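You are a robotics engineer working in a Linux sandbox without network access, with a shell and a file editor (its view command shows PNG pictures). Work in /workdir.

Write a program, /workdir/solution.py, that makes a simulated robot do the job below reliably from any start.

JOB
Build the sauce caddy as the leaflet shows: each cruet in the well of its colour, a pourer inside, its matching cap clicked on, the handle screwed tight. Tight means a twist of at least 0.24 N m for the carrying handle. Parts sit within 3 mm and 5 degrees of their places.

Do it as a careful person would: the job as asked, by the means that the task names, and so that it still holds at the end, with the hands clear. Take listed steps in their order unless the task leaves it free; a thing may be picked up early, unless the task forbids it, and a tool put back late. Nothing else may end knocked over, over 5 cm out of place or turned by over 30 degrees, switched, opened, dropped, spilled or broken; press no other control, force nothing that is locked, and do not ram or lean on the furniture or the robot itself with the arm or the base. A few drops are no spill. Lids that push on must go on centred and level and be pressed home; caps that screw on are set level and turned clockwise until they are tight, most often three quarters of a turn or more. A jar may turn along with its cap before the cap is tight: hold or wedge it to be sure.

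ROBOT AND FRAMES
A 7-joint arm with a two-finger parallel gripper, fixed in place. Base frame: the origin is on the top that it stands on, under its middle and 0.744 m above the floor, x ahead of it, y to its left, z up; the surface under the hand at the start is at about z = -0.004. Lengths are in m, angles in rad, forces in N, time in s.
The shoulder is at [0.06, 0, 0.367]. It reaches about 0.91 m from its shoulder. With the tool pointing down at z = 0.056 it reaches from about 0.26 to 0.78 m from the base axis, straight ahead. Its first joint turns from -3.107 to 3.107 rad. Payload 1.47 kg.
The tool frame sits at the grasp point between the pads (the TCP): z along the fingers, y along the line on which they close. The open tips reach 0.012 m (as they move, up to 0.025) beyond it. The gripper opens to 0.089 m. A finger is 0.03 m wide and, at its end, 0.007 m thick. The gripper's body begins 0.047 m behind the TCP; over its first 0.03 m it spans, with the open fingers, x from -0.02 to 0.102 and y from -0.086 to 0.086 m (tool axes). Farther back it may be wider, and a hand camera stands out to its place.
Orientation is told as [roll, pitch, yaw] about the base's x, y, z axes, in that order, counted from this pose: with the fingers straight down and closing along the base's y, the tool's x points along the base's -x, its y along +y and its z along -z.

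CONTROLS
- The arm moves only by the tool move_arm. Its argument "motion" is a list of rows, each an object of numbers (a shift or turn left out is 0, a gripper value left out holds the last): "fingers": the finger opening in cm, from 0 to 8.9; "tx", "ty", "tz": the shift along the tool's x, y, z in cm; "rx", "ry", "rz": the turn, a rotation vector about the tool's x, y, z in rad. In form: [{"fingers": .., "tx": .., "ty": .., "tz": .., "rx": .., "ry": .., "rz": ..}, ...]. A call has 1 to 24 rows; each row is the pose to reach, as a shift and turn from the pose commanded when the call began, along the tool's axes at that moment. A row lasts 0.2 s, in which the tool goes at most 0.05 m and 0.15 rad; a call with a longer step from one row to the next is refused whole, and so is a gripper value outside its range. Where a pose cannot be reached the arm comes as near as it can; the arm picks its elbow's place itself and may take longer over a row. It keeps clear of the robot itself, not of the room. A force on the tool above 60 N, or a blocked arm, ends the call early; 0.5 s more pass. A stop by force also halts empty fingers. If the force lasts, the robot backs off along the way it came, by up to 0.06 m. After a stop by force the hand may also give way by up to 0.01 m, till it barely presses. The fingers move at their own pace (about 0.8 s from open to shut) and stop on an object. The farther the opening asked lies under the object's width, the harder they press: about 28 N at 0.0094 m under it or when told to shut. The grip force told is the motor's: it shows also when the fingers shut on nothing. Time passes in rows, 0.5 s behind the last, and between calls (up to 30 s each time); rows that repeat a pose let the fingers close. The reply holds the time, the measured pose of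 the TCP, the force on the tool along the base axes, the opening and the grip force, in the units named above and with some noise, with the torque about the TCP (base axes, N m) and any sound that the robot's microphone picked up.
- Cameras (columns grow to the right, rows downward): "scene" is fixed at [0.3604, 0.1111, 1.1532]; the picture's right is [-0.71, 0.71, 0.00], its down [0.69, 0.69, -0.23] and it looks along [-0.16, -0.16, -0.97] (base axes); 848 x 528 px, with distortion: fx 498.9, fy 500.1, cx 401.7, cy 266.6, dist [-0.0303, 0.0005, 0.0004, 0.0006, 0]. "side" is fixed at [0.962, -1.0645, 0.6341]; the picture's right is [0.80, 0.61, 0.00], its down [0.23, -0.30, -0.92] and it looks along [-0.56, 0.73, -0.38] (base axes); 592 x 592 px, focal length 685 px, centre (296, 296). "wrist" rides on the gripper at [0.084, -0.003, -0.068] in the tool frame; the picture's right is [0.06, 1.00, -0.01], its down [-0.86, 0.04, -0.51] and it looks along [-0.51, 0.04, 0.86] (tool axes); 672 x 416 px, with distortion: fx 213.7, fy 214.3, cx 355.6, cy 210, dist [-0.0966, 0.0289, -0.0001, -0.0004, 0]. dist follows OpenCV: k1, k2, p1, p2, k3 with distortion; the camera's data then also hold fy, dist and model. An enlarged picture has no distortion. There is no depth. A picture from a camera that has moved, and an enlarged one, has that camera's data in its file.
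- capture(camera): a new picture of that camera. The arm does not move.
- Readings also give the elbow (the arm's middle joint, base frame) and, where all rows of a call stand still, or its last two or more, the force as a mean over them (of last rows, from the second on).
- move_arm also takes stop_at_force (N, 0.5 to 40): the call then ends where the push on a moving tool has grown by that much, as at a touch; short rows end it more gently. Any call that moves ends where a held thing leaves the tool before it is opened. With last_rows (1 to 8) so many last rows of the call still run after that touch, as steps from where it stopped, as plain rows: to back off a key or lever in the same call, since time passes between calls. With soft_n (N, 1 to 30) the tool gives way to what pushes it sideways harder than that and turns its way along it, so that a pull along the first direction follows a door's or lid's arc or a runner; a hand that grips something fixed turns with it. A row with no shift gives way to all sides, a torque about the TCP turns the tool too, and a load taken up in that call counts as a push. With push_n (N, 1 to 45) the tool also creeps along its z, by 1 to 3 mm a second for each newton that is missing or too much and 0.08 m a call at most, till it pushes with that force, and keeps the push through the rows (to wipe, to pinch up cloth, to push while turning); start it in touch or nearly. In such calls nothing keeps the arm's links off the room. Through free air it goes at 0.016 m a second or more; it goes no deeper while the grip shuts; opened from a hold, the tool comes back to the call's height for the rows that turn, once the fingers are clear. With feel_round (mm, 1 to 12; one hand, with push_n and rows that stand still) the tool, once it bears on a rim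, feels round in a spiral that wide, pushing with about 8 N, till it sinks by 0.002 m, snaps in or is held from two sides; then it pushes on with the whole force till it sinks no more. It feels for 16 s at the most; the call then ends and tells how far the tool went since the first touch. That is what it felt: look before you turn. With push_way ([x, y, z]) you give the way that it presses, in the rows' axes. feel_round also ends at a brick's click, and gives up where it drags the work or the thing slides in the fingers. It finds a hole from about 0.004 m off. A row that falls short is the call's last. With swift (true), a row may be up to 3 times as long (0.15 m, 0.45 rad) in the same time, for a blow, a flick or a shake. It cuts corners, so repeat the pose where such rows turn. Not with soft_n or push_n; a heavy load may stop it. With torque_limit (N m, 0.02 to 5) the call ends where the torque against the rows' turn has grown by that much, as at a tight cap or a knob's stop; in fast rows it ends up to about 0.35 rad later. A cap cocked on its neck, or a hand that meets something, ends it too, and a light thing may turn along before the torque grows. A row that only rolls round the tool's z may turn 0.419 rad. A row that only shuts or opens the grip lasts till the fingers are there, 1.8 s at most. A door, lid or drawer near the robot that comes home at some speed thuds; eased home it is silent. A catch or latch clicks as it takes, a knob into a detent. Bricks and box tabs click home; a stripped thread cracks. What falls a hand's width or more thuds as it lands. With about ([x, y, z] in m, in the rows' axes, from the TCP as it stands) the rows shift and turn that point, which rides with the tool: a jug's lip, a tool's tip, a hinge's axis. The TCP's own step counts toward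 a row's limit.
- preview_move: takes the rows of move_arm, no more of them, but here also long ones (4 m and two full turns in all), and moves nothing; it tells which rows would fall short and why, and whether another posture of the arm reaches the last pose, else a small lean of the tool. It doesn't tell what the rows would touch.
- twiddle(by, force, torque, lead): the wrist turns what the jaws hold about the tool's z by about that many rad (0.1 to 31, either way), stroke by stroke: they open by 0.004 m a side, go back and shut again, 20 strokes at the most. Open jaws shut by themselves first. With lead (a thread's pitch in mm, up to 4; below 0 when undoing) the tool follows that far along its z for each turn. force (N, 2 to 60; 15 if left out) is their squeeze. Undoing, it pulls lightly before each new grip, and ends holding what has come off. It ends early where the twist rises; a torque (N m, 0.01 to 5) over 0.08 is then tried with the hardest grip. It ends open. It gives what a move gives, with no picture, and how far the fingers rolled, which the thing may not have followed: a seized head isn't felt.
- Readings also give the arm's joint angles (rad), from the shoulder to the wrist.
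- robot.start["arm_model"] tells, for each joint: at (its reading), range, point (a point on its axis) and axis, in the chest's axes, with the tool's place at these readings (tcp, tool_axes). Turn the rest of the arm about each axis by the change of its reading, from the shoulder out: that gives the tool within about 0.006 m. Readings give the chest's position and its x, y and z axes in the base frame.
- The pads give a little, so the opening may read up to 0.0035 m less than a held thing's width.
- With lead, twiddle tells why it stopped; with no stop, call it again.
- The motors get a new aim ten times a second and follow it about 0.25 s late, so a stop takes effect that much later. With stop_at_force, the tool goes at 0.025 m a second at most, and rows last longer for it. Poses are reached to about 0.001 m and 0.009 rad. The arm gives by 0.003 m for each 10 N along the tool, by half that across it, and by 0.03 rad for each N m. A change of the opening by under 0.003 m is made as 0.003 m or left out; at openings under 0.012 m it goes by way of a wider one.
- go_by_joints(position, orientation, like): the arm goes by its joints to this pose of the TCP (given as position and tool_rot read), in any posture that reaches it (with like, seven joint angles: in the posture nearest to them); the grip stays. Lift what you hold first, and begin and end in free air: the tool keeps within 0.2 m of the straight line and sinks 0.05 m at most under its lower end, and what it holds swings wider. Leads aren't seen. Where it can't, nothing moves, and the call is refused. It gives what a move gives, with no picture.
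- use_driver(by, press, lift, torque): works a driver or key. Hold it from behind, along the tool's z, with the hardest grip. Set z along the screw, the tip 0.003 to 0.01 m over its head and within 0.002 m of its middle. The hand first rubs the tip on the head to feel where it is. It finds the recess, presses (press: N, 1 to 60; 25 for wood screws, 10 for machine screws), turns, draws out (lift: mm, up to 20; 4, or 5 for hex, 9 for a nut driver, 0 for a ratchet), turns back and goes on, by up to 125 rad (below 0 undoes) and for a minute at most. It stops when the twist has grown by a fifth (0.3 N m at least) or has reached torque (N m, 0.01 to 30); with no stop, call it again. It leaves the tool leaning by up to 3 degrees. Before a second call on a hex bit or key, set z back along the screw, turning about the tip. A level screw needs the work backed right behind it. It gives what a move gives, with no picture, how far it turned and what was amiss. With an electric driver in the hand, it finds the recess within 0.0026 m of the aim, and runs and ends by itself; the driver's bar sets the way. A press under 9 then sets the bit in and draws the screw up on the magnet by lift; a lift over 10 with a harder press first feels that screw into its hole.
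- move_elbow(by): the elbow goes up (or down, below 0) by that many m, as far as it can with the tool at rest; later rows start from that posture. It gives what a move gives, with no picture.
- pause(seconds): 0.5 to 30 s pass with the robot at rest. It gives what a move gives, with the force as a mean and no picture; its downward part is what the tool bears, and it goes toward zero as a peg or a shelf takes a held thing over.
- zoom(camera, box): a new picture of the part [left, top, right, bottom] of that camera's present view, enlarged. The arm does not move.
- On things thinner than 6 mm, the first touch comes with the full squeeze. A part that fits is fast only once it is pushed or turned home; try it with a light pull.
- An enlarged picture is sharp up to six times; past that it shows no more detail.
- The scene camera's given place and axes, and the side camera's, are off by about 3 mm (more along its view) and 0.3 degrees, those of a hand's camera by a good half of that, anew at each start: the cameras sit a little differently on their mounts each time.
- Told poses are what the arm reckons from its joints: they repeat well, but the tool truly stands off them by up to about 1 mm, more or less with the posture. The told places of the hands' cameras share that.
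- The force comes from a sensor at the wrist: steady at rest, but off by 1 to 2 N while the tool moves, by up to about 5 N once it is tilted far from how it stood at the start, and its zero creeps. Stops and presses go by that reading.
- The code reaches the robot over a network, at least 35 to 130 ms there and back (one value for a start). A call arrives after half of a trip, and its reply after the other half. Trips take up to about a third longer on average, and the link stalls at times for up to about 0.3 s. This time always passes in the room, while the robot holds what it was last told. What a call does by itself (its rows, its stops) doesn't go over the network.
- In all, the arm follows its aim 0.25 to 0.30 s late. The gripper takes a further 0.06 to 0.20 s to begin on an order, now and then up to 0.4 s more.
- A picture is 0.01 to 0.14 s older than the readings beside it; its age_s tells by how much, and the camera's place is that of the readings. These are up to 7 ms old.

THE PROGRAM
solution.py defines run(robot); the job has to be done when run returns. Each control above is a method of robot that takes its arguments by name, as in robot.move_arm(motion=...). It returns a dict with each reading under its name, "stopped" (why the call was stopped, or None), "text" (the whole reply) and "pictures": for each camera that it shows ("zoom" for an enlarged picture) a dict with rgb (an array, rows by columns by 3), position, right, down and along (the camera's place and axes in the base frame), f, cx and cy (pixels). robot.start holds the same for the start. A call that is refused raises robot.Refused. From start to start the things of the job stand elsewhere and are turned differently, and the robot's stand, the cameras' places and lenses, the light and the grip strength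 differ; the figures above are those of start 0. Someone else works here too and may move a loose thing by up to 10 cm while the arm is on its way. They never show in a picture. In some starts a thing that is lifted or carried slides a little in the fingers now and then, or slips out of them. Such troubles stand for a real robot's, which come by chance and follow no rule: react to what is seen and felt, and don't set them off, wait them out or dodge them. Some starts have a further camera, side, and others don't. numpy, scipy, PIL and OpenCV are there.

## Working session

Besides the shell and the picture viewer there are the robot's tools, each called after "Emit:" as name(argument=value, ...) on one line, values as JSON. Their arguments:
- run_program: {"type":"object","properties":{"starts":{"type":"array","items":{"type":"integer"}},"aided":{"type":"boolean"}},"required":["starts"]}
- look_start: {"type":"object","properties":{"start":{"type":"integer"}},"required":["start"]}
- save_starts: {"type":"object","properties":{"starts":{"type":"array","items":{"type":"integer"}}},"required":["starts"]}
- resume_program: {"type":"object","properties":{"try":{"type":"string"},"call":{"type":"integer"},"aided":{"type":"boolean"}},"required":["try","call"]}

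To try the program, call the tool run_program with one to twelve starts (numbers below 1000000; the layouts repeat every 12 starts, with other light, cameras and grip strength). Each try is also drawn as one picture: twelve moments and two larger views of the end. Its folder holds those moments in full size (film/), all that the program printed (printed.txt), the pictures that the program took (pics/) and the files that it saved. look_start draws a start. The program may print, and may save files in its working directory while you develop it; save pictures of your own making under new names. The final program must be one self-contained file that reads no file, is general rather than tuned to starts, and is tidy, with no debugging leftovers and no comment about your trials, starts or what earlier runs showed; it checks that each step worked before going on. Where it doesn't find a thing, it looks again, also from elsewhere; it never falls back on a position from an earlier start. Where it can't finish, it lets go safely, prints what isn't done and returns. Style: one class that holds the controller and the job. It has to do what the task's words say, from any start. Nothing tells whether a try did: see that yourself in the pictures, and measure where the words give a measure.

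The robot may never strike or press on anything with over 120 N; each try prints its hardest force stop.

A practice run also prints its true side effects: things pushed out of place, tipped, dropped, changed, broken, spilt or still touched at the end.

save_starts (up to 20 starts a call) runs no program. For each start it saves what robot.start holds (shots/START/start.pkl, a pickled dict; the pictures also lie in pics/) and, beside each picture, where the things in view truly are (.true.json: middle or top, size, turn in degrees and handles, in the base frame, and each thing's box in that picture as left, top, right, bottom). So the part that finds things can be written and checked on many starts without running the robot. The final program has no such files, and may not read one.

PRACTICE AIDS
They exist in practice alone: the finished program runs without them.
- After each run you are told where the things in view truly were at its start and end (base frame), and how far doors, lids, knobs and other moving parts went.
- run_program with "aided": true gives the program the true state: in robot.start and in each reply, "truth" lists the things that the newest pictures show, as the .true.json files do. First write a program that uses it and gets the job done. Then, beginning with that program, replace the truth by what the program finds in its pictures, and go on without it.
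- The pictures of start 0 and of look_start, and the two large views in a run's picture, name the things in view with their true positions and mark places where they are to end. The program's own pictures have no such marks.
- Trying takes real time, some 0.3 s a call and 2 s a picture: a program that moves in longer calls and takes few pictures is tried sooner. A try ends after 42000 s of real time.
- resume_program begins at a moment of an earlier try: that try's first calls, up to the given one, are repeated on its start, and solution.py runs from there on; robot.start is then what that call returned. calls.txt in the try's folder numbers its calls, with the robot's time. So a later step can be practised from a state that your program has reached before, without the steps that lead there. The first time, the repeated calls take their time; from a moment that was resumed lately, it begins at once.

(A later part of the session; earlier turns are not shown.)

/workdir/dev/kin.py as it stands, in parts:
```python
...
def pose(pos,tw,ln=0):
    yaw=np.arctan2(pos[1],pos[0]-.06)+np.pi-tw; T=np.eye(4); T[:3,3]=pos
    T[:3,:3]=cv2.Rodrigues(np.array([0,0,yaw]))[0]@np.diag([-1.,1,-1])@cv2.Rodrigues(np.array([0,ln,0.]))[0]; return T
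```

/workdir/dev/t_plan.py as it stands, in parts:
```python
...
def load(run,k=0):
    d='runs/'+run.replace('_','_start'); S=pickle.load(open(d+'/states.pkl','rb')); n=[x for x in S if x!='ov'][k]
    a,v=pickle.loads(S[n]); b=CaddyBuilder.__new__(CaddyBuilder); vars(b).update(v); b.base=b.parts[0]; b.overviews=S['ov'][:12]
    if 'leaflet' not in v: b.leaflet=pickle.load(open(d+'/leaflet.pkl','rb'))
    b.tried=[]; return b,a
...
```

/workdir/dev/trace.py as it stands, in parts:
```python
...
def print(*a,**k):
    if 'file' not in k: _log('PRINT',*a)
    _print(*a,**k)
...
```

```bash
cd /workdir && cat src/30_vision.py
```

```text
    # ------------------------------------------------------------------ pictures

    def view_of(self, picture):
        """A picture with its camera and its colour gradients."""
        told = np.eye(4)
        told[:3] = np.column_stack([picture[key] for key in ("right", "down", "along", "position")])
        rgb = np.ascontiguousarray(picture["rgb"], np.uint8)
        slopes = self.slopes(rgb)
        grain = max(19.0, float(np.median(np.linalg.norm(slopes[0][::3, ::3], axis=2))))
        return SimpleNamespace(
            rgb=rgb, slopes=np.int16(slopes), grain=grain, field=self.edge_field(slopes, grain),
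            told=told, tool=self.tool, gap=self.gap,
            focal=np.array([picture["f"], picture.get("fy", picture["f"])]),
            centre=np.array([picture["cx"], picture["cy"]]) - 0.5,
            dist=picture.get("dist"), size=np.array(rgb.shape[1::-1]))

    def look(self, point, span):
        """An enlarged picture of the wrist camera that is about span (m) high at the point."""
        whole = self.first_view
        point = self.apply(whole.tool @ np.linalg.inv(self.tool), point)
        power = np.clip(whole.size[1] / span / self.pixels_per_metre(whole, point), 1.05, 6)
        half = whole.size / power / 2
        middle = np.clip(self.project(whole, point), half, whole.size - half)
        reply = self.robot.zoom(camera="wrist", box=np.r_[middle - half, middle + half].tolist())
        return self.view_of(reply["pictures"]["zoom"])

    @staticmethod
    def slopes(rgb):
        """The colour gradients along the columns and the rows, in 64ths of a level for each pixel."""
        smooth = cv2.GaussianBlur(np.float32(rgb), (0, 0), 0.7)
        return [cv2.Scharr(smooth, cv2.CV_32F, dx, 1 - dx, scale=2) for dx in (1, 0)]

    @staticmethod
    def edge_field(slopes, grain):
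        """Per pixel, how plain an edge is (0 to 1) times the cosine and sine of twice its normal's angle."""
        gx, gy = slopes
        xx, yy, xy = (gx * gx).sum(2), (gy * gy).sum(2), (gx * gy).sum(2)
        size = np.sqrt(xx + yy)
        ridge = np.clip(size - cv2.GaussianBlur(size, (0, 0), 2.5) - 0.5 * grain, 0, None)
        plain = ridge / (ridge + 1.5 * grain + 0.1 * size) / (xx + yy + 1e-6)
        return cv2.GaussianBlur(np.dstack([(xx - yy) * plain, 2 * xy * plain]), (0, 0), 0.6)

    @staticmethod
    def sample(image, pixels):
        """The image's values at a (rows, columns, 2) array of pixel places."""
        return np.float32(cv2.remap(image, np.float32(pixels), None, cv2.INTER_LINEAR, borderMode=cv2.BORDER_REPLICATE))

    def camera(self, view):
        return view.told @ self.mount_fix

    def project(self, view, points, camera=None):
        camera = self.camera(view) if camera is None else camera
        local = (points - camera[:3, 3]) @ camera[:3, :3]
        flat = local[..., :2] / np.maximum(local[..., 2:], 1e-3)
        if view.dist is not None:
            r2 = np.minimum((flat ** 2).sum(-1, keepdims=True), 4.0)
            flat = flat * (1 + r2 * (view.dist[0] + r2 * view.dist[1]))
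        return flat * view.focal + view.centre

    def in_sight(self, view, points):
        """Which points lie inside the picture and are not hidden by the hand."""
        pixels = self.project(view, points)
        seen = ((pixels > 3) & (pixels < view.size - 4)).all(-1)
        to_tool = np.linalg.inv(view.tool)
        eye = self.apply(to_tool, self.camera(view)[:3, 3])
        rays = self.apply(to_tool, points) - eye + 1e-9
        for low, high in self.finger_boxes(view.gap):
            a, b = (low - 0.001 - eye) / rays, (high + 0.001 - eye) / rays
            enter, leave = np.minimum(a, b).max(-1), np.maximum(a, b).min(-1)
            seen &= ~((enter < leave) & (enter < 1) & (leave > 0))
        return seen

    # ------------------------------------------------------------------ edge models

    @staticmethod
    def solid_edges(solid, eye, pitch):
        """Points and directions along a solid's rims and its outline as seen from the eye (mm)."""
        origin = np.array([*solid.get("at", (0, 0)), 0.0])
        eye = eye - origin
        points, ways = [], []
        profile = np.array([(0, solid["wall"][0][1]), *solid["wall"], (0, solid["wall"][-1][1])])
        bends = [(*profile[k], np.diff(profile[k - 1:k + 2], axis=0)) for k in range(1, len(profile) - 1)
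                 if np.linalg.norm(profile[k] - solid["rims"], axis=1).min() > 5.5 and profile[k, 1] > 20]
        for radius, height, faces in [(*rim, None) for rim in solid["rims"]] + bends:
            angle = np.linspace(0, 2 * np.pi, max(12, int(2 * np.pi * radius / pitch)), endpoint=False)
            if faces is not None:
                outward = eye[0] * np.cos(angle) + eye[1] * np.sin(angle) - radius
                below, above = (dz * outward - dr * (eye[2] - height) for dr, dz in faces)
                angle = angle[below * above < 0]
            cos, sin = np.cos(angle), np.sin(angle)
            points.append(np.column_stack([radius * cos, radius * sin, np.full_like(cos, height)]))
            ways.append(np.column_stack([-sin, cos, 0 * cos]))
        for (r0, z0), (r1, z1) in zip(solid["wall"], solid["wall"][1:]):
            if z1 - z0 < 2:
                continue
            grazing = (r0 + (r1 - r0) / (z1 - z0) * (eye[2] - z0)) / (np.hypot(*eye[:2]) + 1e-6)
            if abs(grazing) < 1:
                count = int(np.ceil((z1 - z0) * np.hypot(*eye[:2]) / np.linalg.norm(eye) / pitch))
                share = (np.arange(count)[:, None] + 0.5) / count
                for angle in np.arctan2(eye[1], eye[0]) + np.array([-1, 1]) * np.arccos(grazing):
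                    a, b = (np.array([r * np.cos(angle), r * np.sin(angle), z]) for r, z in ((r0, z0), (r1, z1)))
                    points.append(a + share * (b - a))
                    ways.append(np.tile((b - a) / np.linalg.norm(b - a), (count, 1)))
        return np.vstack(points) + origin, np.vstack(ways)

    @staticmethod
    def hidden_by(kind, points, eye, skin=-0.15):
        """Which points a part hides from the eye; both in its own frame (mm)."""
        rays = eye - points
        rays /= np.linalg.norm(rays, axis=1, keepdims=True)
        steps = np.r_[0.8, 1.5, 2.5, np.arange(4, 30, 2.0), np.arange(30, 170, 4.0)]
        path = (points[:, None] + rays[:, None] * steps[:, None]).reshape(-1, 3)
        inside = np.zeros(len(path), bool)
        for solid in SHAPES[kind]:
            wall, (x, y) = np.array(solid["wall"]), solid.get("at", (0, 0))
            near = np.flatnonzero((path[:, 2] > wall[0, 1] - skin) & (path[:, 2] < wall[-1, 1] + skin))
            radius, height = np.hypot(path[near, 0] - x, path[near, 1] - y), path[near, 2]
            solid_there = radius < np.interp(height, wall[:, 1], wall[:, 0]) + skin
            if "bore" in solid:
                bore = np.array(solid["bore"])
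                solid_there &= radius > np.interp(height, bore[:, 1], bore[:, 0], -1, -1) - skin
            inside[near[solid_there]] = True
        return inside.reshape(len(points), len(steps)).any(1)

    def pieces(self, part):
        """A part by itself or, for the base, with all that has been put on it."""
        riders = [rider for rider in self.parts if part.kind == "base" and rider.seat is not None]
        return [part] + [SimpleNamespace(kind=rider.kind, pose=part.pose @ rider.seat) for rider in riders]

    def unhidden(self, points, lens, parts):
        """Which points none of the parts hides from the lens."""
        keep = np.ones(len(points), bool)
        for part in parts:
            if keep.any() and np.linalg.norm(part.pose[:2, 3] - points[:, :2].mean(0)) < 0.13:
                local = self.apply(np.linalg.inv(part.pose), np.vstack([lens, points[keep]])) / (self.scale * 1e-3)
                keep[keep] = ~self.hidden_by(part.kind, local[1:], local[0], skin=0.3)
        return keep

    def edges_seen(self, view, part, others=()):
        """The edge points of a part that the view can show, their directions (part's frame, m) and their share."""
        unit, lens, pieces = self.scale * 1e-3, self.camera(view)[:3, 3], self.pieces(part)
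        points, ways, count = [], [], 0
        for piece in pieces:
            eye = self.apply(np.linalg.inv(piece.pose), lens) / unit
            pitch = max(2.5 * np.linalg.norm(eye) / view.focal[0], 3.0 if len(SHAPES[part.kind]) > 1 else 0.7)
            own, along = map(np.vstack, zip(*(self.solid_edges(s, eye, pitch) for s in SHAPES[piece.kind])))
            world = self.apply(piece.pose, own * unit)
            keep = ~self.hidden_by(piece.kind, own, eye)
            keep[keep] = self.unhidden(world[keep], lens, [other for other in pieces if other is not piece])
            count += keep.sum()
            keep &= self.in_sight(view, world)
            keep[keep] = self.unhidden(world[keep], lens, others)
            points.append(world[keep])
            ways.append(along[keep] @ piece.pose[:3, :3].T)
        points = self.apply(np.linalg.inv(part.pose), np.vstack(points))
        return points, np.vstack(ways) @ part.pose[:3, :3], len(points) / max(count, 1)

    def all_edges(self, part, lens):
        """A part's edge points and their directions in the base frame, whether hidden or not."""
        unit, points, ways = self.scale * 1e-3, [], []
        for piece in self.pieces(part):
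            for solid in SHAPES[piece.kind]:
                own, along = self.solid_edges(solid, self.apply(np.linalg.inv(piece.pose), lens) / unit, 1.0)
                points.append(self.apply(piece.pose, own * unit))
                ways.append(along @ piece.pose[:3, :3].T)
        return np.vstack(points), np.vstack(ways)

    def pixels_per_metre(self, view, point):
        camera = self.camera(view)
        return view.focal[0] / max(0.02, (point - camera[:3, 3]) @ camera[:3, 2])

    def drawn(self, view, poses, points, ways):
        """Pixels and unit normals of a part's edges, for one pose or a stack of them."""
        turn = np.swapaxes(poses[..., :3, :3], -1, -2)
        world = points @ turn + poses[..., None, :3, 3]
        pixels = self.project(view, world)
        along = self.project(view, world + 1e-4 * ways @ turn) - pixels
        return pixels, along[..., ::-1] * [1, -1] / (np.linalg.norm(along, axis=-1, keepdims=True) + 1e-12)

    def rate_poses(self, view, poses, points, ways, step):
        """How well each of many poses, about step (m) apart, lies on the picture's edges."""
        thin = slice(None, None, len(points) // 250 + 1)
        pixels, normals = self.drawn(view, poses, points[thin], ways[thin])
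        blur = 0.4 * step * self.pixels_per_metre(view, self.apply(poses[0], points.mean(0)))
        field = self.sample(cv2.GaussianBlur(view.field, (0, 0), blur) if blur > 0.7 else view.field, pixels)
        nx, ny = normals[..., 0], normals[..., 1]
        return (field[..., 0] * (nx * nx - ny * ny) + field[..., 1] * 2 * nx * ny).mean(1)

    def match_edges(self, view, pose, points, ways, reach):
        """Looks across each model edge, about as far as reach (m), for the picture's edge."""
        pixels, normals = self.drawn(view, pose, points, ways)
        along = normals[:, ::-1] * [-1, 1]
        span = max(1.5, reach * self.pixels_per_metre(view, self.apply(pose, points.mean(0))))
        steps = np.arange(-np.ceil(span) - 3, np.ceil(span) + 4)
        probes = pixels[:, None] + normals[:, None] * steps[:, None]
        gx, gy = (sum(self.sample(slope, probes + k * along[:, None]) for k in (-1.5, 0, 1.5)) / 3
                  for slope in view.slopes)
        across, lengthwise = (np.linalg.norm(gx * way[:, None, :1] + gy * way[:, None, 1:], axis=2)
                              for way in (normals, along))
        before, middle, after = across[:, 2:-4], across[:, 3:-3], across[:, 4:-2]
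        plain = np.clip((middle - np.minimum(across[:, :-6], across[:, 6:])) / view.grain - 0.7, 0, None)
        plain = plain / (plain + 1.5)
        plain *= (middle >= before) & (middle > after) & (lengthwise[:, 3:-3] < 0.5 * middle)
        merit = plain * middle ** 0.25 * np.exp(-(steps[3:-3] / span) ** 2)
        pick = np.arange(len(points)), merit.argmax(1)
        bend = np.minimum(before[pick] - 2 * middle[pick] + after[pick], -1e-6)
        offsets = steps[3:-3][pick[1]] + np.clip(0.5 * (before[pick] - after[pick]) / bend, -0.5, 0.5)
        return SimpleNamespace(view=view, points=points, normals=normals,
                               pixels=pixels + normals * offsets[:, None],
                               weights=plain[pick] / (1 + (offsets / (0.7 * span)) ** 4))

    @staticmethod
    def solve(matches, draw, slack, values=None):
        """Least squares for the values that put draw(values, match) on the matched edges.

        slack is each value's expected spread about zero.
        """
        slack = np.asarray(slack, float)
        values = np.zeros(len(slack)) if values is None else values
        for _ in range(2):
            normal, pull = np.eye(len(slack)), -values / slack
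            for match in matches:
                miss, *nudged = (((match.pixels - draw(values + nudge, match)) * match.normals).sum(1)
                                 for nudge in [0, *np.diag(slack / 100)])
                slope = (miss - np.array(nudged)) * 100
                normal += (slope * match.weights / 9) @ slope.T
                pull += (slope * match.weights / 9) @ miss
            values = values + np.linalg.solve(normal, pull) * slack
        return values

    def fit(self, view, part, search=0.006, rise=0.0, tilt=0.0, others=(), trials=None, level=0.005):
        """Fits a part near its pose and gives a copy with the new pose and a score from 0 to 1.

        search is how far to slide it level first (unless trial poses are given); rise (m) and
        tilt (rad) are how far its height and its axis are expected to be off.
        """
        found = SimpleNamespace(**{**vars(part), "score": 0.0, "shown": 0.0, "match": None})
        others = [other for other in others if other is not part]
        points, ways, _ = self.edges_seen(view, found, others)
        if len(points) < 12:
            return found
        step = max(0.0007, search / 10)
        if trials is None:
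            offsets = np.arange(-round(search / step), round(search / step) + 1) * step
            trials = np.tile(part.pose, (len(offsets) ** 2, 1, 1))
            trials[:, :2, 3] += np.reshape(np.meshgrid(offsets, offsets), (2, -1)).T
        found.pose = start = trials[self.rate_poses(view, trials, points, ways, step).argmax()]
        points, ways, found.shown = self.edges_seen(view, found, others)
        if len(points) < 12:
            return found
        pivot = self.apply(start, points.mean(0))

        def moved(values):
            return self.frame(pivot + values[:3], values[3:]) @ self.frame(-pivot) @ start

        spin = 0.1 if len(SHAPES[part.kind]) > 1 or abs(start[2, 2]) < 0.9 else 0.0
        values = None
        for reach in (0.0015, 0.001, 0.001, 0.0006, 0.0006):
            values = self.solve([self.match_edges(view, found.pose, points, ways, reach)],
                                lambda x, _: self.project(view, self.apply(moved(x), points)),
                                np.array([level, level, rise, tilt, tilt, spin]) + 1e-6, values)
            found.pose = moved(values)
        found.match = self.match_edges(view, found.pose, points, ways, 0.0007)
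        found.score = float(found.match.weights.mean())
        return found

    def fit_mount(self, pose, sightings):
        """The wrist camera's true seat, the kit's size and the base's pose, from several fits of the base."""

        def draw(values, match):
            camera = self.camera(match.view) @ self.frame(values[7:10], values[10:])
            placed = pose @ self.frame(values[:3], values[3:6])
            return self.project(match.view, self.apply(placed, match.points * (1 + values[6])), camera)

        values = self.solve([sighting.match for sighting in sightings], draw,
                            [0.01] * 3 + [0.002, 0.002, 0.05, 0.03] + [0.002] * 3 + [0.004] * 3)
        self.mount_fix = self.mount_fix @ self.frame(values[7:10], values[10:])
        self.scale *= 1 + values[6]
        return pose @ self.frame(values[:3], [0, 0, values[5]])

    # ------------------------------------------------------------------ finding parts

    def resting(self, kind, place, yaw=0.0, tilt=0.0):
        """The pose of a part that rests on the table with the middle of its axis over a place."""
        wall = np.vstack([solid["wall"] for solid in SHAPES[kind]]) * self.scale * 1e-3
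        pose = self.frame(turn=yaw * UP) @ self.frame(turn=(0, tilt, 0))
        pose[:2, 3] = place[:2] - pose[:2, 2] * wall[:, 1].max() / 2
        pose[2, 3] = self.table + (wall[:, 0] * np.sin(tilt) - wall[:, 1] * np.cos(tilt)).max()
        return pose

    def length(self, kind):
        return max(solid["wall"][-1][1] for solid in SHAPES[kind]) * self.scale * 1e-3

    def middle(self, part):
        return self.apply(part.pose, UP * self.length(part.kind) / 2)

    def ring_round(self, part, radius):
        """Points on the table round a part."""
        angle = np.linspace(0, 2 * np.pi, 24, endpoint=False)
        circle = np.column_stack([np.cos(angle), np.sin(angle), 0 * angle])
        return [*self.middle(part)[:2], self.table] + radius * circle

    def unexplained(self, view, others):
        """A mask of the picture without the parts that are known."""
        mask = np.ones(view.rgb.shape[:2], np.uint8)
        for other in others:
            pixels = self.project(view, self.surface(other))
            if other.kind != "guard" and abs(pixels).max() < 1e4:
                cv2.fillConvexPoly(mask, cv2.convexHull(np.int32(pixels.round())), 0)
        return cv2.erode(mask, np.ones((5, 5)))

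    def likely_poses(self, view, kind, rest, around, radius, count, others=()):
        """The best places for a resting part, by matching its edges in the picture laid flat."""
        tilt, level = np.radians(rest[0]), self.table + rest[1] * self.scale * 1e-3
        lens, unit = self.camera(view)[:3, 3], self.scale * 1e-3
        ticks = np.linspace(-radius, radius, 60)
        area = np.column_stack([np.reshape(np.meshgrid(ticks, ticks), (2, -1)).T + around[:2], np.full(3600, level)])
        area = area[self.in_sight(view, area)]
        if len(area) < 9:
            return []
        centre = area.mean(0)
        cell = np.clip(1 / self.pixels_per_metre(view, centre), 0.001, 0.002)
        xs, ys = (np.arange(area[:, k].min() - 0.05, area[:, k].max() + 0.05, cell) for k in (0, 1))
        pixels = self.project(view, np.dstack([*np.meshgrid(xs, ys), np.full((len(ys), len(xs)), level)]))
        field = self.edge_field(self.slopes(self.sample(view.rgb, pixels)), view.grain)
        field *= ((pixels > 1) & (pixels < view.size - 2)).all(-1, keepdims=True)
        field *= self.sample(self.unexplained(view, others), pixels)[..., None]
        lying = 0 < rest[0] < 180
        field = cv2.GaussianBlur(field, (0, 0), 1.2 if lying or len(SHAPES[kind]) > 1 else 0.6)
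        yaws = (np.arange(0, 2 * np.pi, 0.1) if lying else
                np.arange(0, FIFTH, 0.04) if len(SHAPES[kind]) > 1 else np.zeros(1))
        best, best_yaw = np.zeros((2, *field.shape[:2]))
        for yaw in yaws:
            points, ways = self.all_edges(SimpleNamespace(kind=kind, pose=self.resting(kind, centre, yaw, tilt)), lens)
            keep = abs(points[:, 2] - level) < (0.7 * rest[1] if lying else 2) * unit
            if not keep.any():
                return []
            a, b = (lens[:2] + (p - lens)[:, :2] * (level - lens[2]) / (p[:, 2:] - lens[2])
                    for p in (points[keep], points[keep] + 1e-4 * ways[keep]))
            twice = 2 * np.arctan2(*(b - a).T[::-1])
            cells = np.round((a - centre[:2]) / cell).astype(int)
            half = abs(cells).max()
            response = 0
            for channel, wave in enumerate((-np.cos(twice), -np.sin(twice))):
                kernel = np.zeros((2 * half + 1, 2 * half + 1), np.float32)
                np.add.at(kernel, (cells[:, 1] + half, cells[:, 0] + half), wave / len(wave))
                response = response + cv2.filter2D(field[..., channel], -1, kernel, borderType=cv2.BORDER_CONSTANT)
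            best_yaw[response > best] = yaw
            best = np.maximum(best, response)
        best *= np.hypot(*np.meshgrid(xs - around[0], ys - around[1])) < radius
        rows, columns = np.nonzero((best == ndimage.maximum_filter(best, int(0.016 / cell))) & (best > 0.03))
        return [self.resting(kind, np.array([xs[columns[k]], ys[rows[k]]]), best_yaw[rows[k], columns[k]], tilt)
                for k in np.argsort(-best[rows, columns])[:count]]

    @staticmethod
    def tint(rgb):
        return np.log(np.float32(rgb) + 20) @ np.array([[1, 0.5, 1 / 3], [-1, 0.5, 1 / 3], [0, -1, 1 / 3]], np.float32)

    def paint(self, view, part, well=None):
        """A part's colour (or that of a well's ring) against the table, as in PAINTS."""
        unit = self.scale * 1e-3
        circles = ([(24.8, 26), (26.3, 23), (21.8, 22)] if part.kind == "base" else
                   [(21, 40), (21, 25), (17, 53.6), (14, 57.3)] if part.kind == "cruet" else
                   [(16, 12), (16, 20), (16, 27), (14, 33), (14.5, 0)])
        angle = np.linspace(0, 2 * np.pi, 36, endpoint=False)
        x, y = (0, 0) if well is None else WELLS[well]
        points = np.vstack([np.column_stack([x + r * np.cos(angle), y + r * np.sin(angle), z + 0 * angle])
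                            for r, z in circles])
        eye = self.apply(np.linalg.inv(part.pose), self.camera(view)[:3, 3]) / unit
        world = self.apply(part.pose, points * unit)
        keep = ~self.hidden_by(part.kind, points, eye) & self.in_sight(view, world)
        if keep.sum() < 10:
            return np.full(3, np.nan)
        own = np.median(self.sample(view.rgb, self.project(view, world[keep])[None])[0], axis=0)
        beside = self.project(view, self.ring_round(part, (100 if part.kind == "base" else 45) * unit))
        return self.tint(own) - self.tint(np.median(self.sample(view.rgb, beside[None])[0], axis=0))

    def appraise(self, views, seed, others):
        """A sighting as rated by all views that have it in sight, with its colours and how plain each edge point is."""
        fits = [self.fit(view, seed, 0.0025, others=others) for view in views
                if self.in_sight(view, self.middle(seed)[None])[0]]
        fits = sorted((fit for fit in fits if fit.shown > 0.5), key=lambda fit: -fit.score)
        wells = {"base": range(5), "cruet": [None], "cap": [None]}.get(seed.kind, [])
        paints = [[self.paint(fit.match.view, fit, well) for well in wells] for fit in fits[:3]]
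        return SimpleNamespace(
            kind=seed.kind, pose=seed.pose, colour=None, seat=None, lost=False,
            paint=np.ma.filled(np.ma.median(np.ma.masked_invalid(paints), axis=0), 0) if wells and fits else None,
            score=np.average([0.4] + [fit.score for fit in fits[:3]], weights=[0.3] + [fit.shown for fit in fits[:3]]),
            weights=np.concatenate([[], *(fit.match.weights for fit in fits)]))

    def best_fit(self, view, part, starts, search, **options):
        """The best of the fits from several poses."""
        return max((self.fit(view, self.posed(part, start), search, **options) for start in starts), key=self.merit)

    @staticmethod
    def merit(fit):
        return fit.score * fit.shown ** 0.5

    def fit_propped(self, seed, others):
        """Fits a resting part anew with one side raised, as when it has fallen onto something."""
        middle, view = self.middle(seed), seed.match.view
        ways = np.arctan2(*seed.pose[1::-1, 1]) + np.linspace(0, 2 * np.pi, 16 if seed.kind == "guard" else 2, False)
        poses = [self.frame(middle, (angle * np.cos(way), angle * np.sin(way), 0)) @ self.frame(-middle) @ seed.pose
                 for way in ways for angle in np.arange(0.1, 0.6, 0.08)]
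        poses = [self.raised(pose, self.table - self.surface(self.posed(seed, pose))[:, 2].min()) for pose in poses]
        for search in (0.02, 0.008, 0.003):
            seed = self.best_fit(view, seed, poses, search, rise=0.002, tilt=0.05, others=others)
            poses = self.spun(seed, 0.1)
        return seed

    def sightings(self, views, kind, around, radius, count, others=(), upset=True):
        """Where the views show a part of a kind, best first; unless upset, it rests in its usual way."""
        guesses = [(view, SimpleNamespace(kind=kind, pose=pose))
                   for view in views for rest in RESTS[kind][:None if upset else 1]
                   for pose in self.likely_poses(view, kind, rest, around, radius, count, others)]
        seeds = [self.best_fit(view, guess, self.spun(guess, 0.05 * (kind != "base")), 0.003, others=others)
                 for view, guess in guesses]
        seeds = sorted((seed for seed in seeds if seed.shown > 0.5 and seed.match), key=self.merit, reverse=True)
        if upset and kind in ("guard", "handle") and seeds and seeds[0].score < PLAIN[kind] + 0.17:
            flat = [seed for seed in seeds if kind == "guard" or abs(seed.pose[2, 2]) < 0.1]
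            seeds += [self.fit_propped(seed, others) for seed in flat[:5]]
        found = []
        for seed in sorted(seeds, key=self.merit, reverse=True):
            if seed.score > min(PLAIN[kind] - 0.12, 0.38) and not any(
                    np.linalg.norm(self.middle(seed) - self.middle(other)) < 0.008
                    and seed.pose[:3, 2] @ other.pose[:3, 2] > 0.996 for other in found):
                found.append(self.appraise(views, seed, others))
        return sorted(found, key=lambda part: -part.score)
```

```bash
cd /workdir && awk '$2=="#624"{f=1} f' runs/029_start31405/log.txt | grep -v "fit view16[1-4]" | cut -c1-230 | head -50; python3 - <<'E'
import pickle,numpy as np
S=pickle.load(open('/workdir/runs/029_start31405/states.pkl','rb'))
a,d=pickle.loads(S[535])
for p in d['parts']:
    if p.kind in('cap','cruet'): print(p.kind,p.colour,np.round(p.paint,2),np.round(p.pose[:3,3],3))
E
```

```text
1000.0 #624    sightings cap 0.81/1408[552, -5]t180y-70 0.73/952[552, -5]
1000.0 #624   < inspect True
1000.0 #624  > pick cap/green@[552.3, -5.5, -7.8] P[0.019, -0.06, 0.093, 0.972, 3.142]
1000.0 #625   POSE P[0.552, -0.005, 0.032, 0.0, 0.0] cost 1.0351 1.0351
1000.0 #626   . m1  P[0.552, -0.004, 0.122, -1.948, -0.002] g88.4 F [0.2, -0.2, -0.6] Mz -0.02 q -0.2 0.4 0.2 2.2 -0.1 0.6 -1.9 ;  
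1008.3 #627   . m17  P[0.553, -0.005, 0.132, 0.003, 0.005] g52.5 F [0.4, -0.5, -0.2] Mz -0.01 q 0.2 0.4 -0.2 2.2 0.1 0.6 -0.1 ;  
1012.3 #628   confirm view165 cap 0.86 shown 1.00 d [0.1, 0.3, 2.1] yaw 0.000
1012.3 #629   . m4 {'stop_at_force': 6} P[0.552, -0.005, 0.067, 0.003, -0.003] g52.5 F [0.2, -0.5, 0.1] Mz -0.01 q 0.1 0.6 -0.1 2.1 0.1 0.5 -0.1 ;  
1015.6 #630   confirm view166 cap 0.87 shown 1.00 d [-0.1, 0.1, -0.4] yaw 0.000
1015.6 #631   . m4 {'stop_at_force': 6} P[0.552, -0.006, 0.034, -0.008, 0.002] g52.5 F [0.4, -0.3, -0.3] Mz -0.01 q 0.1 0.6 -0.1 2.1 0.2 0.4 -0.1 ;  
1017.8 #632   . m1  P[0.552, -0.006, 0.034, -0.008, 0.002] g34.3 F [0.4, -0.5, 0.0] Mz -0.01 q 0.1 0.6 -0.1 2.1 0.2 0.4 -0.1 ;  
1019.0 #633   . m3  P[0.552, -0.006, 0.053, -0.008, 0.002] g34.3 F [0.2, -0.4, -0.7] Mz -0.01 q 0.1 0.6 -0.1 2.1 0.2 0.4 -0.1 ;  
1020.2 #634   . m2  P[0.552, -0.006, 0.094, -0.008, -0.004] g34.3 F [0.2, 0.0, -0.4] Mz -0.02 q 0.1 0.5 -0.1 2.2 0.1 0.5 -0.1 ;  
1021.2 #635   fit view167 cap  0.83 shown 0.71 d [-0.6, 0.3, -0.2] rot [-0.002, 0.018, -0.0]
1021.2 #635   fit view167 cap  0.82 shown 0.73 d [-0.7, 0.3, -0.2] rot [-0.002, 0.018, -0.0]
1021.2 #635  > insert P[0.019, -0.06, 0.093, 0.972, 3.142] True
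1021.2 #636   POSE P[0.414, 0.058, 0.125, -0.001, 0.02] cost 1.18 1.18
1021.2 #637   . m8  P[0.414, 0.059, 0.18, 0.006, 0.021] g34.3 F [0.3, -0.1, -0.7] Mz -0.01 q 0.3 -0.1 -0.1 2.6 -0.0 0.6 0.0 ;  
1023.8 #638   confirm view168 base 0.52 shown 0.72 d [0.2, -0.2, 0.2] yaw -0.004
1023.8 #639   fit view169 cap  0.75 shown 0.67 d [0.7, -0.3, -0.2] rot [0.002, -0.0, 0.0]
1023.8 #639   fit view169 cap  0.76 shown 0.68 d [0.7, -0.3, -0.2] rot [0.002, -0.001, 0.0]
1023.8 #639   fit view169 pourer  0.78 shown 0.70 d [0.5, -0.2, 0.0] rot [0.0, 0.0, 0.0]
1023.8 #640   . m1  P[0.415, 0.057, 0.174, 0.004, 0.017] g34.3 F [0.1, -0.3, -0.4] Mz -0.01 q 0.3 -0.1 -0.1 2.6 -0.0 0.6 0.0 ;  
1025.3 #641   . m1 {'stop_at_force': 6} P[0.414, 0.059, 0.16, -0.001, 0.021] g34.3 F [0.2, -0.5, -0.3] Mz -0.01 q 0.3 -0.0 -0.1 2.7 -0.0 0.5 0.0 ;  
1026.5 #642   . m15 {'stop_at_force': 5} P[0.414, 0.058, 0.156, -0.003, 0.021] g34.3 F [0.3, -0.3, 0.2] Mz -0.01 q 0.3 -0.0 -0.1 2.7 -0.0 0.5 0.0 ; STOP stopped in row 3: the force
1027.8 #642   SHORT cap [-0.2636, 0.415, 30.4152]
1027.8 #643   . m13 {'stop_at_force': 8} P[0.414, 0.058, 0.156, 0.004, 0.023] g34.3 F [0.4, -0.3, -0.1] Mz -0.01 q 0.3 -0.0 -0.1 2.7 0.0 0.5 -0.0 ; STOP stopped in row 3: the force
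1028.9 #643   SHORT cap [-0.1636, 0.315, 30.4152]
1028.9 #644   . m3 {'push_n': 10, 'feel_round': 4, 'push_way': [-0.02299797222030217, 0.008997498137565806, 0.9996950226449153]} P[0.415, 0.058, 0.156, 0.023, 0.023] g34.3 F [-1.1, -0.4, 6.5] Mz -0.01 q 0.3 -0.0 -0.1 2.7 0.0 0.5 0
1046.1 #644   FELT cap [1.2364, 0.615, 30.5152]
1046.1 #644  PRINT Trying again: the cap did not go in.
1046.1 #644  > back_off
1046.1 #645   . m4  P[0.414, 0.058, 0.222, 0.005, 0.021] g34.3 F [0.4, -0.4, -0.6] Mz -0.01 q 0.3 -0.2 -0.1 2.6 -0.0 0.7 0.0 ;  
1047.5 #645  > insert P[0.019, -0.06, 0.093, 0.972, 3.142] True
1047.5 #646   POSE P[0.414, 0.059, 0.125, 1.503, 0.019] cost 1.2964 1.2964
1047.5 #647   . m22  P[0.414, 0.059, 0.181, 1.496, 0.021] g34.3 F [0.2, -0.4, -0.8] Mz 0.00 q 0.1 -0.1 0.1 2.6 -0.0 0.6 1.5 ;  
1052.9 #648   confirm view170 base 0.65 shown 0.71 d [-0.1, 0.3, -0.1] yaw 0.003
1052.9 #649   fit view171 cap  0.78 shown 0.68 d [0.2, 1.1, 0.9] rot [0.003, 0.003, -0.0]
1052.9 #649   fit view171 cap  0.80 shown 0.64 d [0.3, 1.0, 1.0] rot [0.004, 0.004, -0.0]
1052.9 #649   fit view171 pourer  0.84 shown 0.78 d [0.1, -0.5, 0.0] rot [0.0, 0.0, 0.0]
1052.9 #650   . m1  P[0.414, 0.058, 0.173, 1.494, 0.021] g34.3 F [0.3, -0.4, -0.6] Mz 0.00 q 0.1 -0.1 0.1 2.6 -0.0 0.6 1.5 ;  
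1054.4 #651   . m1 {'stop_at_force': 6} P[0.414, 0.058, 0.158, 1.504, 0.028] g34.3 F [0.4, -0.2, -0.4] Mz 0.00 q 0.1 -0.0 0.1 2.6 -0.1 0.5 1.6 ;  
1055.6 #652   . m14 {'stop_at_force': 5} P[0.414, 0.058, 0.156, 1.503, 0.028] g34.3 F [0.1, -0.4, 0.2] Mz -0.01 q 0.1 -0.0 0.1 2.6 -0.1 0.5 1.6 ; STOP stopped in row 3: the force
1056.9 #652   SHORT cap [0.1787, 0.0135, 31.6612]
1056.9 #653   . m14 {'stop_at_force': 8} P[0.415, 0.059, 0.156, 1.504, 0.03] g34.3 F [0.1, -0.4, -0.3] Mz -0.01 q 0.1 -0.0 0.1 2.6 -0.1 0.5 1.6 ; STOP stopped in row 3: the force
1058.1 #653   SHORT cap [0.4787, 0.4135, 31.6612]
1058.1 #654   . m3 {'push_n': 10, 'feel_round': 4, 'push_way': [-0.02999550020249566, 0.0019990987347648682, 0.9995480346495862]} P[0.416, 0.06, 0.156, 1.52, 0.028] g34.3 F [0.2, -0.7, 6.9] Mz -0.01 q 0.1 -0.0 0.1 2.6 -0.1 0.5 1.6
1075.3 #654   FELT cap [1.8787, 1.4135, 31.3612]
1075.3 #654  PRINT Trying again: the cap did not go in.
1075.3 #654  > back_off
cruet white [[0.02 0.07 0.21]] [0.41  0.132 0.012]
cap yellow [[ 0.21  0.6  -0.35]] [ 0.311  0.372 -0.008]
cap red [[ 0.74  0.56 -0.72]] [ 0.314 -0.231 -0.008]
cruet red [[ 0.82  0.59 -0.67]] [0.346 0.031 0.012]
cap green [[-0.57  0.19 -1.23]] [ 0.584 -0.184 -0.008]
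cruet green [[-0.6   0.27 -0.63]] [0.415 0.058 0.012]
cap white [[ 0.03  0.07 -0.08]] [ 0.454  0.208 -0.008]
cruet black [[-0.03  0.08 -0.99]] [0.339 0.15  0.012]
cap black [[-0.03  0.   -1.12]] [ 0.32  -0.099 -0.008]
cruet yellow [[ 0.11  1.08 -0.16]] [0.299 0.088 0.012]
```

```bash
cd /workdir && cat dev/v.py; cat /tmp/t2.py; cat dev/t_plan.py | head -40
```

```text
import sys,os; os.environ['OMP_NUM_THREADS']='1'; sys.path.insert(0,'/workdir/dev')
from common import *
exec(open('/workdir/dev/clean.py').read())
np.set_printoptions(precision=3,suppress=True,linewidth=200)
_C={}
def views(run):
    if run not in _C: _C[run]=pickle.load(open(glob.glob(f'/workdir/runs/{run.replace("_","_start")}/views.pkl')[0],'rb'))
    return _C[run]
def state(run,n):
    d=views(run)[n]; b=CaddyBuilder.__new__(CaddyBuilder); b.tool=d['tool']; b.gap=d['gap']; b.mount_fix=d['fix']; b.scale=d['scale']; b.table=d['table']; b.held=None
    b.parts=[]
    for k,c,P,h,seat in d['parts']:
        b.parts.append(SimpleNamespace(kind=k,colour=c,pose=P,seat=seat))
        if h: b.held=b.parts[-1]; b.grip=np.linalg.inv(b.tool)@P
    b.base=b.parts[0] if b.parts else None; b.log=lambda *a:None
    v=b.view_of(dict(d,rgb=cv2.imdecode(d['rgb'],1))); v.fits=d['fits']; v.n=n
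    return b,v
def overlay(b,v,parts,z=1.5,others=()):
    im=cv2.resize(v.rgb[:,:,::-1].astype(np.uint8),None,fx=z,fy=z,interpolation=cv2.INTER_CUBIC)
    for p in parts:
        P,W,_=b.edges_seen(v,p,others)
        for u in (b.project(v,b.apply(p.pose,P))+.5)*z-.5: cv2.circle(im,(int(u[0]*16),int(u[1]*16)),10,(255,0,255),-1,cv2.LINE_AA,4)
    return im
def grid(ims,cols,out='/tmp/v.png'):
    while len(ims)%cols: ims.append(ims[0]*0)
    cv2.imwrite(out,np.vstack([np.hstack(ims[i:i+cols]) for i in range(0,len(ims),cols)]))
if __name__=='__main__':
    ims=[]; A=[(a.split(':')[0],n) for a in sys.argv[1:] for n in a.split(':')[1].split(',')]
    z=1.4 if len(A)==1 else 1 if len(A)<5 else .7
    for run,n in A:
        b,v=state(run,int(n.rstrip('r')))
        im=overlay(b,v,[] if n[-1]=='r' else [SimpleNamespace(kind=f[0],pose=f[2]) for f in v.fits],z)
        cv2.putText(im,f'{run}:{n} '+' '.join('%.2f'%f[3] for f in v.fits),(5,18),0,.55,(0,255,255),2); ims.append(im)
    grid(ims,1 if len(A)==1 else 2 if len(A)<5 else 3)
import sys,time; sys.path.insert(0,'dev')
from v import *
def show(b,H): print(' '.join('%.2f/%d%s t%.0f'%(h.score,len(h.weights),(b.middle(h)*1e3).round(),np.degrees(np.arccos(h.pose[2,2]))) for h in H[:4]))
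def go(run,c0,c1,kind,around,rad,count,**k):
    ns=[n for n,d in enumerate(views(run)) if c0<d['call']<=c1]; b,_=state(run,ns[-1]); vs=[state(run,n)[1] for n in ns]
    t=time.time(); H=b.sightings(vs,kind,np.array(around),rad,count,[p for p in b.parts if p.kind!=kind],**k); print(run,len(ns),'%.0fs'%(time.time()-t),end=' '); show(b,H)
if __name__=='__main__':
    go('027_7201',25,54,'handle',[.363,.091,0],.7,3,upset=False)
    go('027_7201',71,89,'handle',[.363,.091,0],.9,6)
    go('027_7206',390,399,'handle',[.11,-.36,0],.2,6)
    go('027_7206',399,414,'handle',[.23,-.446,0],.035,2)
import sys,time; sys.path.insert(0,'dev')
from v import *
def load(run,k=0):
    d='runs/'+run.replace('_','_start'); S=pickle.load(open(d+'/states.pkl','rb')); n=[x for x in S if x!='ov'][k]
    a,v=pickle.loads(S[n]); b=CaddyBuilder.__new__(CaddyBuilder); vars(b).update(v); b.base=b.parts[0]; b.overviews=S['ov'][:12]
    if 'leaflet' not in v: b.leaflet=pickle.load(open(d+'/leaflet.pkl','rb'))
    b.tried=[]; return b,a
if __name__=='__main__':
  for run in sys.argv[1:]:
    out=[]; det=0
    for k in range(18):
        try: b,(kind,colour)=load(run,k)
        except IndexError: break
        part=min((p for p in b.parts if p.kind==kind and p.seat is None and p.colour in(None,colour)),key=lambda p:np.linalg.norm((p.pose-b.base.pose)[:2,3]))
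        poses,cost=b.pickings(part,part.pose,b.seat_of(kind,colour)); i=cost.argmin()
        r=b.route(b.backed(poses[i],.1)); L=np.linalg.norm(np.diff([p[:3,3] for p in r[1]],axis=0),axis=1).sum()-np.linalg.norm((r[1][0]-r[1][-1])[:3,3]); det+=L>.05
        room=b.clearance([poses[i]],b.hand_boxes(.05),b.leaflet)[0]
        if cost[i]>9 or room<.02: out.append('%s%s c%.1f t%.1f l%.1f room%.0f'%(kind,np.round(part.pose[:2,3],2),cost[i],*b.stance(poses[i])[3:],room*1e3))
    print(run,int(run[4:])%12,'det',det,' | '.join(out),flush=True)
```

```bash
cd /workdir && python3 dev/v.py 029_31405:161r,165r,167r 029_7208:157,159r 029_31401:26
```

```text
(no output)
```

View /tmp/v.png

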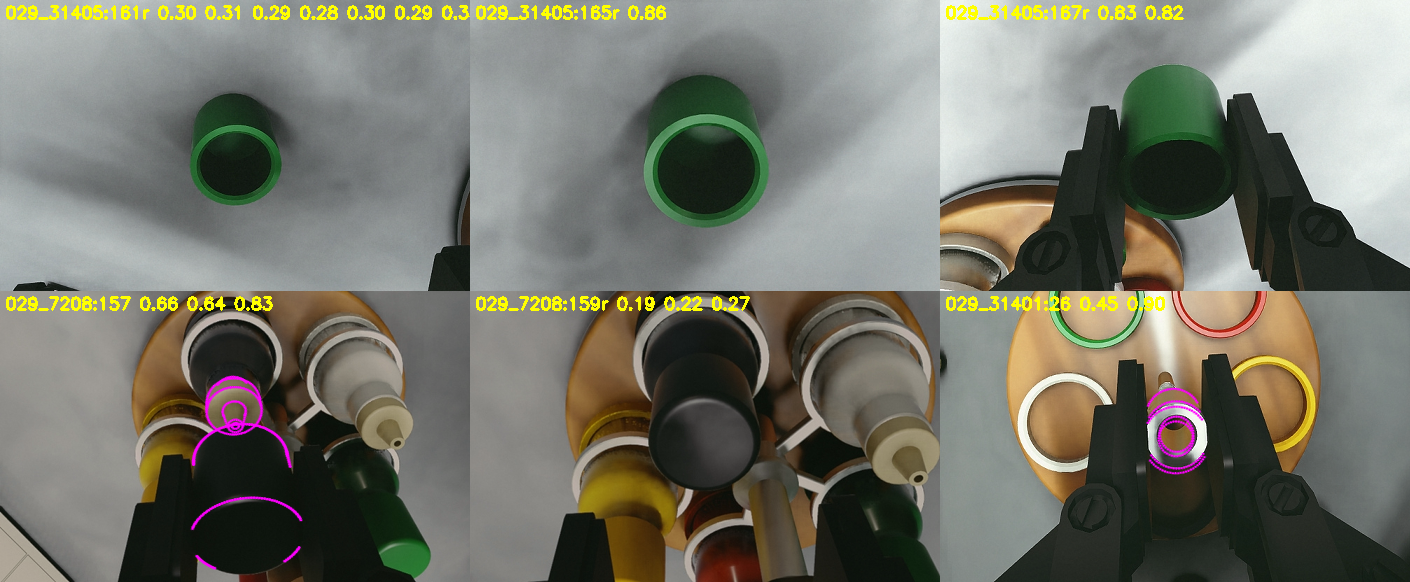

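```bash
cd /workdir && for f in runs/0{19,20,23,24,25,26,27,29}_*/log.txt; do r=$(echo $f | sed 's/runs.//;s/.log.txt//;s/start//'); grep -B4 -A1 FELT $f | grep -E "SHORT|FELT|PRINT|< insert" | awk -v r=$r '{$2="";print r,$0}' | cut -c1-90; done | grep -v 029_31405 | head -80
```

```text
019_139 981.0  SHORT cap [0.3673, -0.2616, 6.498]
019_139 982.0  SHORT cap [0.4673, -0.2616, 6.098]
019_139 999.4  FELT cap [3.7673, -3.8616, 1.598]
019_139 999.4  < insert True
019_141 385.6  SHORT guard [-0.1529, -0.3489, 30.4666]
019_141 386.8  SHORT guard [-0.2529, 0.1511, 30.6666]
019_141 390.7  FELT guard [0.3471, -1.2489, -0.0334]
019_141 390.7  < insert True
019_142 877.4  SHORT cap [0.8098, 0.2481, 6.8377]
019_142 878.4  SHORT cap [0.9098, -0.0519, 6.6377]
019_142 881.2  FELT cap [0.2098, 0.4481, 0.7377]
019_142 881.2  < insert True
019_143 804.1  SHORT cap [0.0747, -0.3616, 4.5846]
019_143 805.3  SHORT cap [0.5747, -0.1616, 4.6846]
019_143 808.5  FELT cap [1.2747, 0.7384, -0.2154]
019_143 808.5  < insert True
020_132 958.2  SHORT cap [0.5869, 0.2941, 7.1976]
020_132 959.4  SHORT cap [0.7869, 0.3941, 6.6976]
020_132 961.4  FELT cap [0.8869, -0.2059, -0.2024]
020_132 961.4  < insert True
020_132 1055.9  SHORT cap [0.3028, 0.248, 7.2649]
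020_132 1057.0  SHORT cap [0.4028, 0.348, 7.1649]
020_132 1060.2  FELT cap [0.4028, 0.648, 0.3649]
020_132 1060.2  < insert True
020_134 979.7  SHORT cap [0.4986, -0.7077, 7.8961]
020_134 980.9  SHORT cap [0.4986, -0.5077, 7.1961]
020_134 983.8  FELT cap [-0.1014, -1.3077, 1.5961]
020_134 983.8  < insert True
023_156 972.5  SHORT cap [0.5153, 0.4131, 7.4411]
023_156 973.6  SHORT cap [0.7153, 0.3131, 7.5411]
023_156 976.5  FELT cap [0.2153, 0.1131, 1.0411]
023_156 976.5  < insert True
023_157 1178.5  SHORT cap [0.355, -0.447, 20.4478]
023_157 1179.8  SHORT cap [0.055, -0.047, 20.2478]
023_157 1184.2  FELT cap [1.155, -0.447, 2.3478]
023_157 1184.2  < insert True
024_161 495.8  SHORT handle [0.4294, 0.2978, 16.6015]
024_161 496.9  SHORT handle [0.4294, -0.0022, 16.6015]
024_161 503.4  FELT handle [1.5294, -0.5022, 6.6015]
024_161 503.4  < insert True
024_163 498.6  SHORT handle [-0.7258, 0.1284, 15.0968]
024_163 499.7  SHORT handle [-0.1258, -0.0716, 15.4968]
024_163 507.4  FELT handle [-1.8258, 0.2284, 7.0968]
024_163 507.4  < insert True
024_164 835.4  SHORT cap [0.2854, -1.1796, 6.974]
024_164 836.5  SHORT cap [0.2854, -1.0796, 6.774]
024_164 839.8  FELT cap [-0.4146, -0.0796, 1.074]
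024_164 839.8  < insert True
025_173 542.0  SHORT handle [-0.2547, 0.0268, 16.3798]
025_173 543.2  SHORT handle [-0.3547, -0.0732, 16.3798]
025_173 552.0  FELT handle [-0.0547, 0.6268, 6.7798]
025_173 552.0  < insert True
025_179 975.7  SHORT cap [0.1826, -0.2695, 6.0022]
025_179 976.8  SHORT cap [0.5826, -0.2695, 6.2022]
025_179 979.9  FELT cap [-0.5174, -0.0695, -0.3978]
025_179 979.9  < insert True
026_184 1036.9  SHORT cap [0.4187, 0.5064, 7.6198]
026_184 1038.1  SHORT cap [0.4187, 0.0064, 7.3198]
026_184 1042.2  FELT cap [-0.8813, -0.7936, 1.6198]
026_184 1042.2  < insert True
029_31401 168.7  SHORT sleeve [0.6365, -0.1267, 60.2072]
029_31401 169.8  SHORT sleeve [0.7365, -0.0267, 60.3072]
029_31401 175.6  FELT sleeve [-2.3635, 1.8733, 45.9072]
029_31401 175.6  PRINT Trying again: the sleeve did not go in.
029_31404 150.4  SHORT sleeve [0.0801, -0.5605, 57.7839]
029_31404 152.4  SHORT sleeve [-0.0199, -0.8605, 43.6839]
029_31404 162.2  FELT sleeve [0.1801, -2.1605, -0.6161]
029_31404 162.2  < insert True
029_31406 878.6  SHORT cap [0.4119, -0.143, 5.4166]
029_31406 879.8  SHORT cap [0.7119, -0.543, 5.2166]
029_31406 881.8  FELT cap [2.0119, -1.043, 0.2166]
029_31406 881.8  < insert True
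029_31406 918.3  SHORT cap [1.0886, -0.3295, 15.0099]
029_31406 919.9  SHORT cap [0.4886, -0.2295, 6.9099]
029_31406 921.9  FELT cap [0.6886, -1.2295, 1.0099]
029_31406 921.9  < insert True
029_31406 963.5  SHORT cap [0.3584, -0.2285, 6.1542]
029_31406 964.6  SHORT cap [0.4584, -0.3285, 6.1542]
029_31406 967.5  FELT cap [0.6584, 0.3715, 0.0542]
029_31406 967.5  < insert True
```

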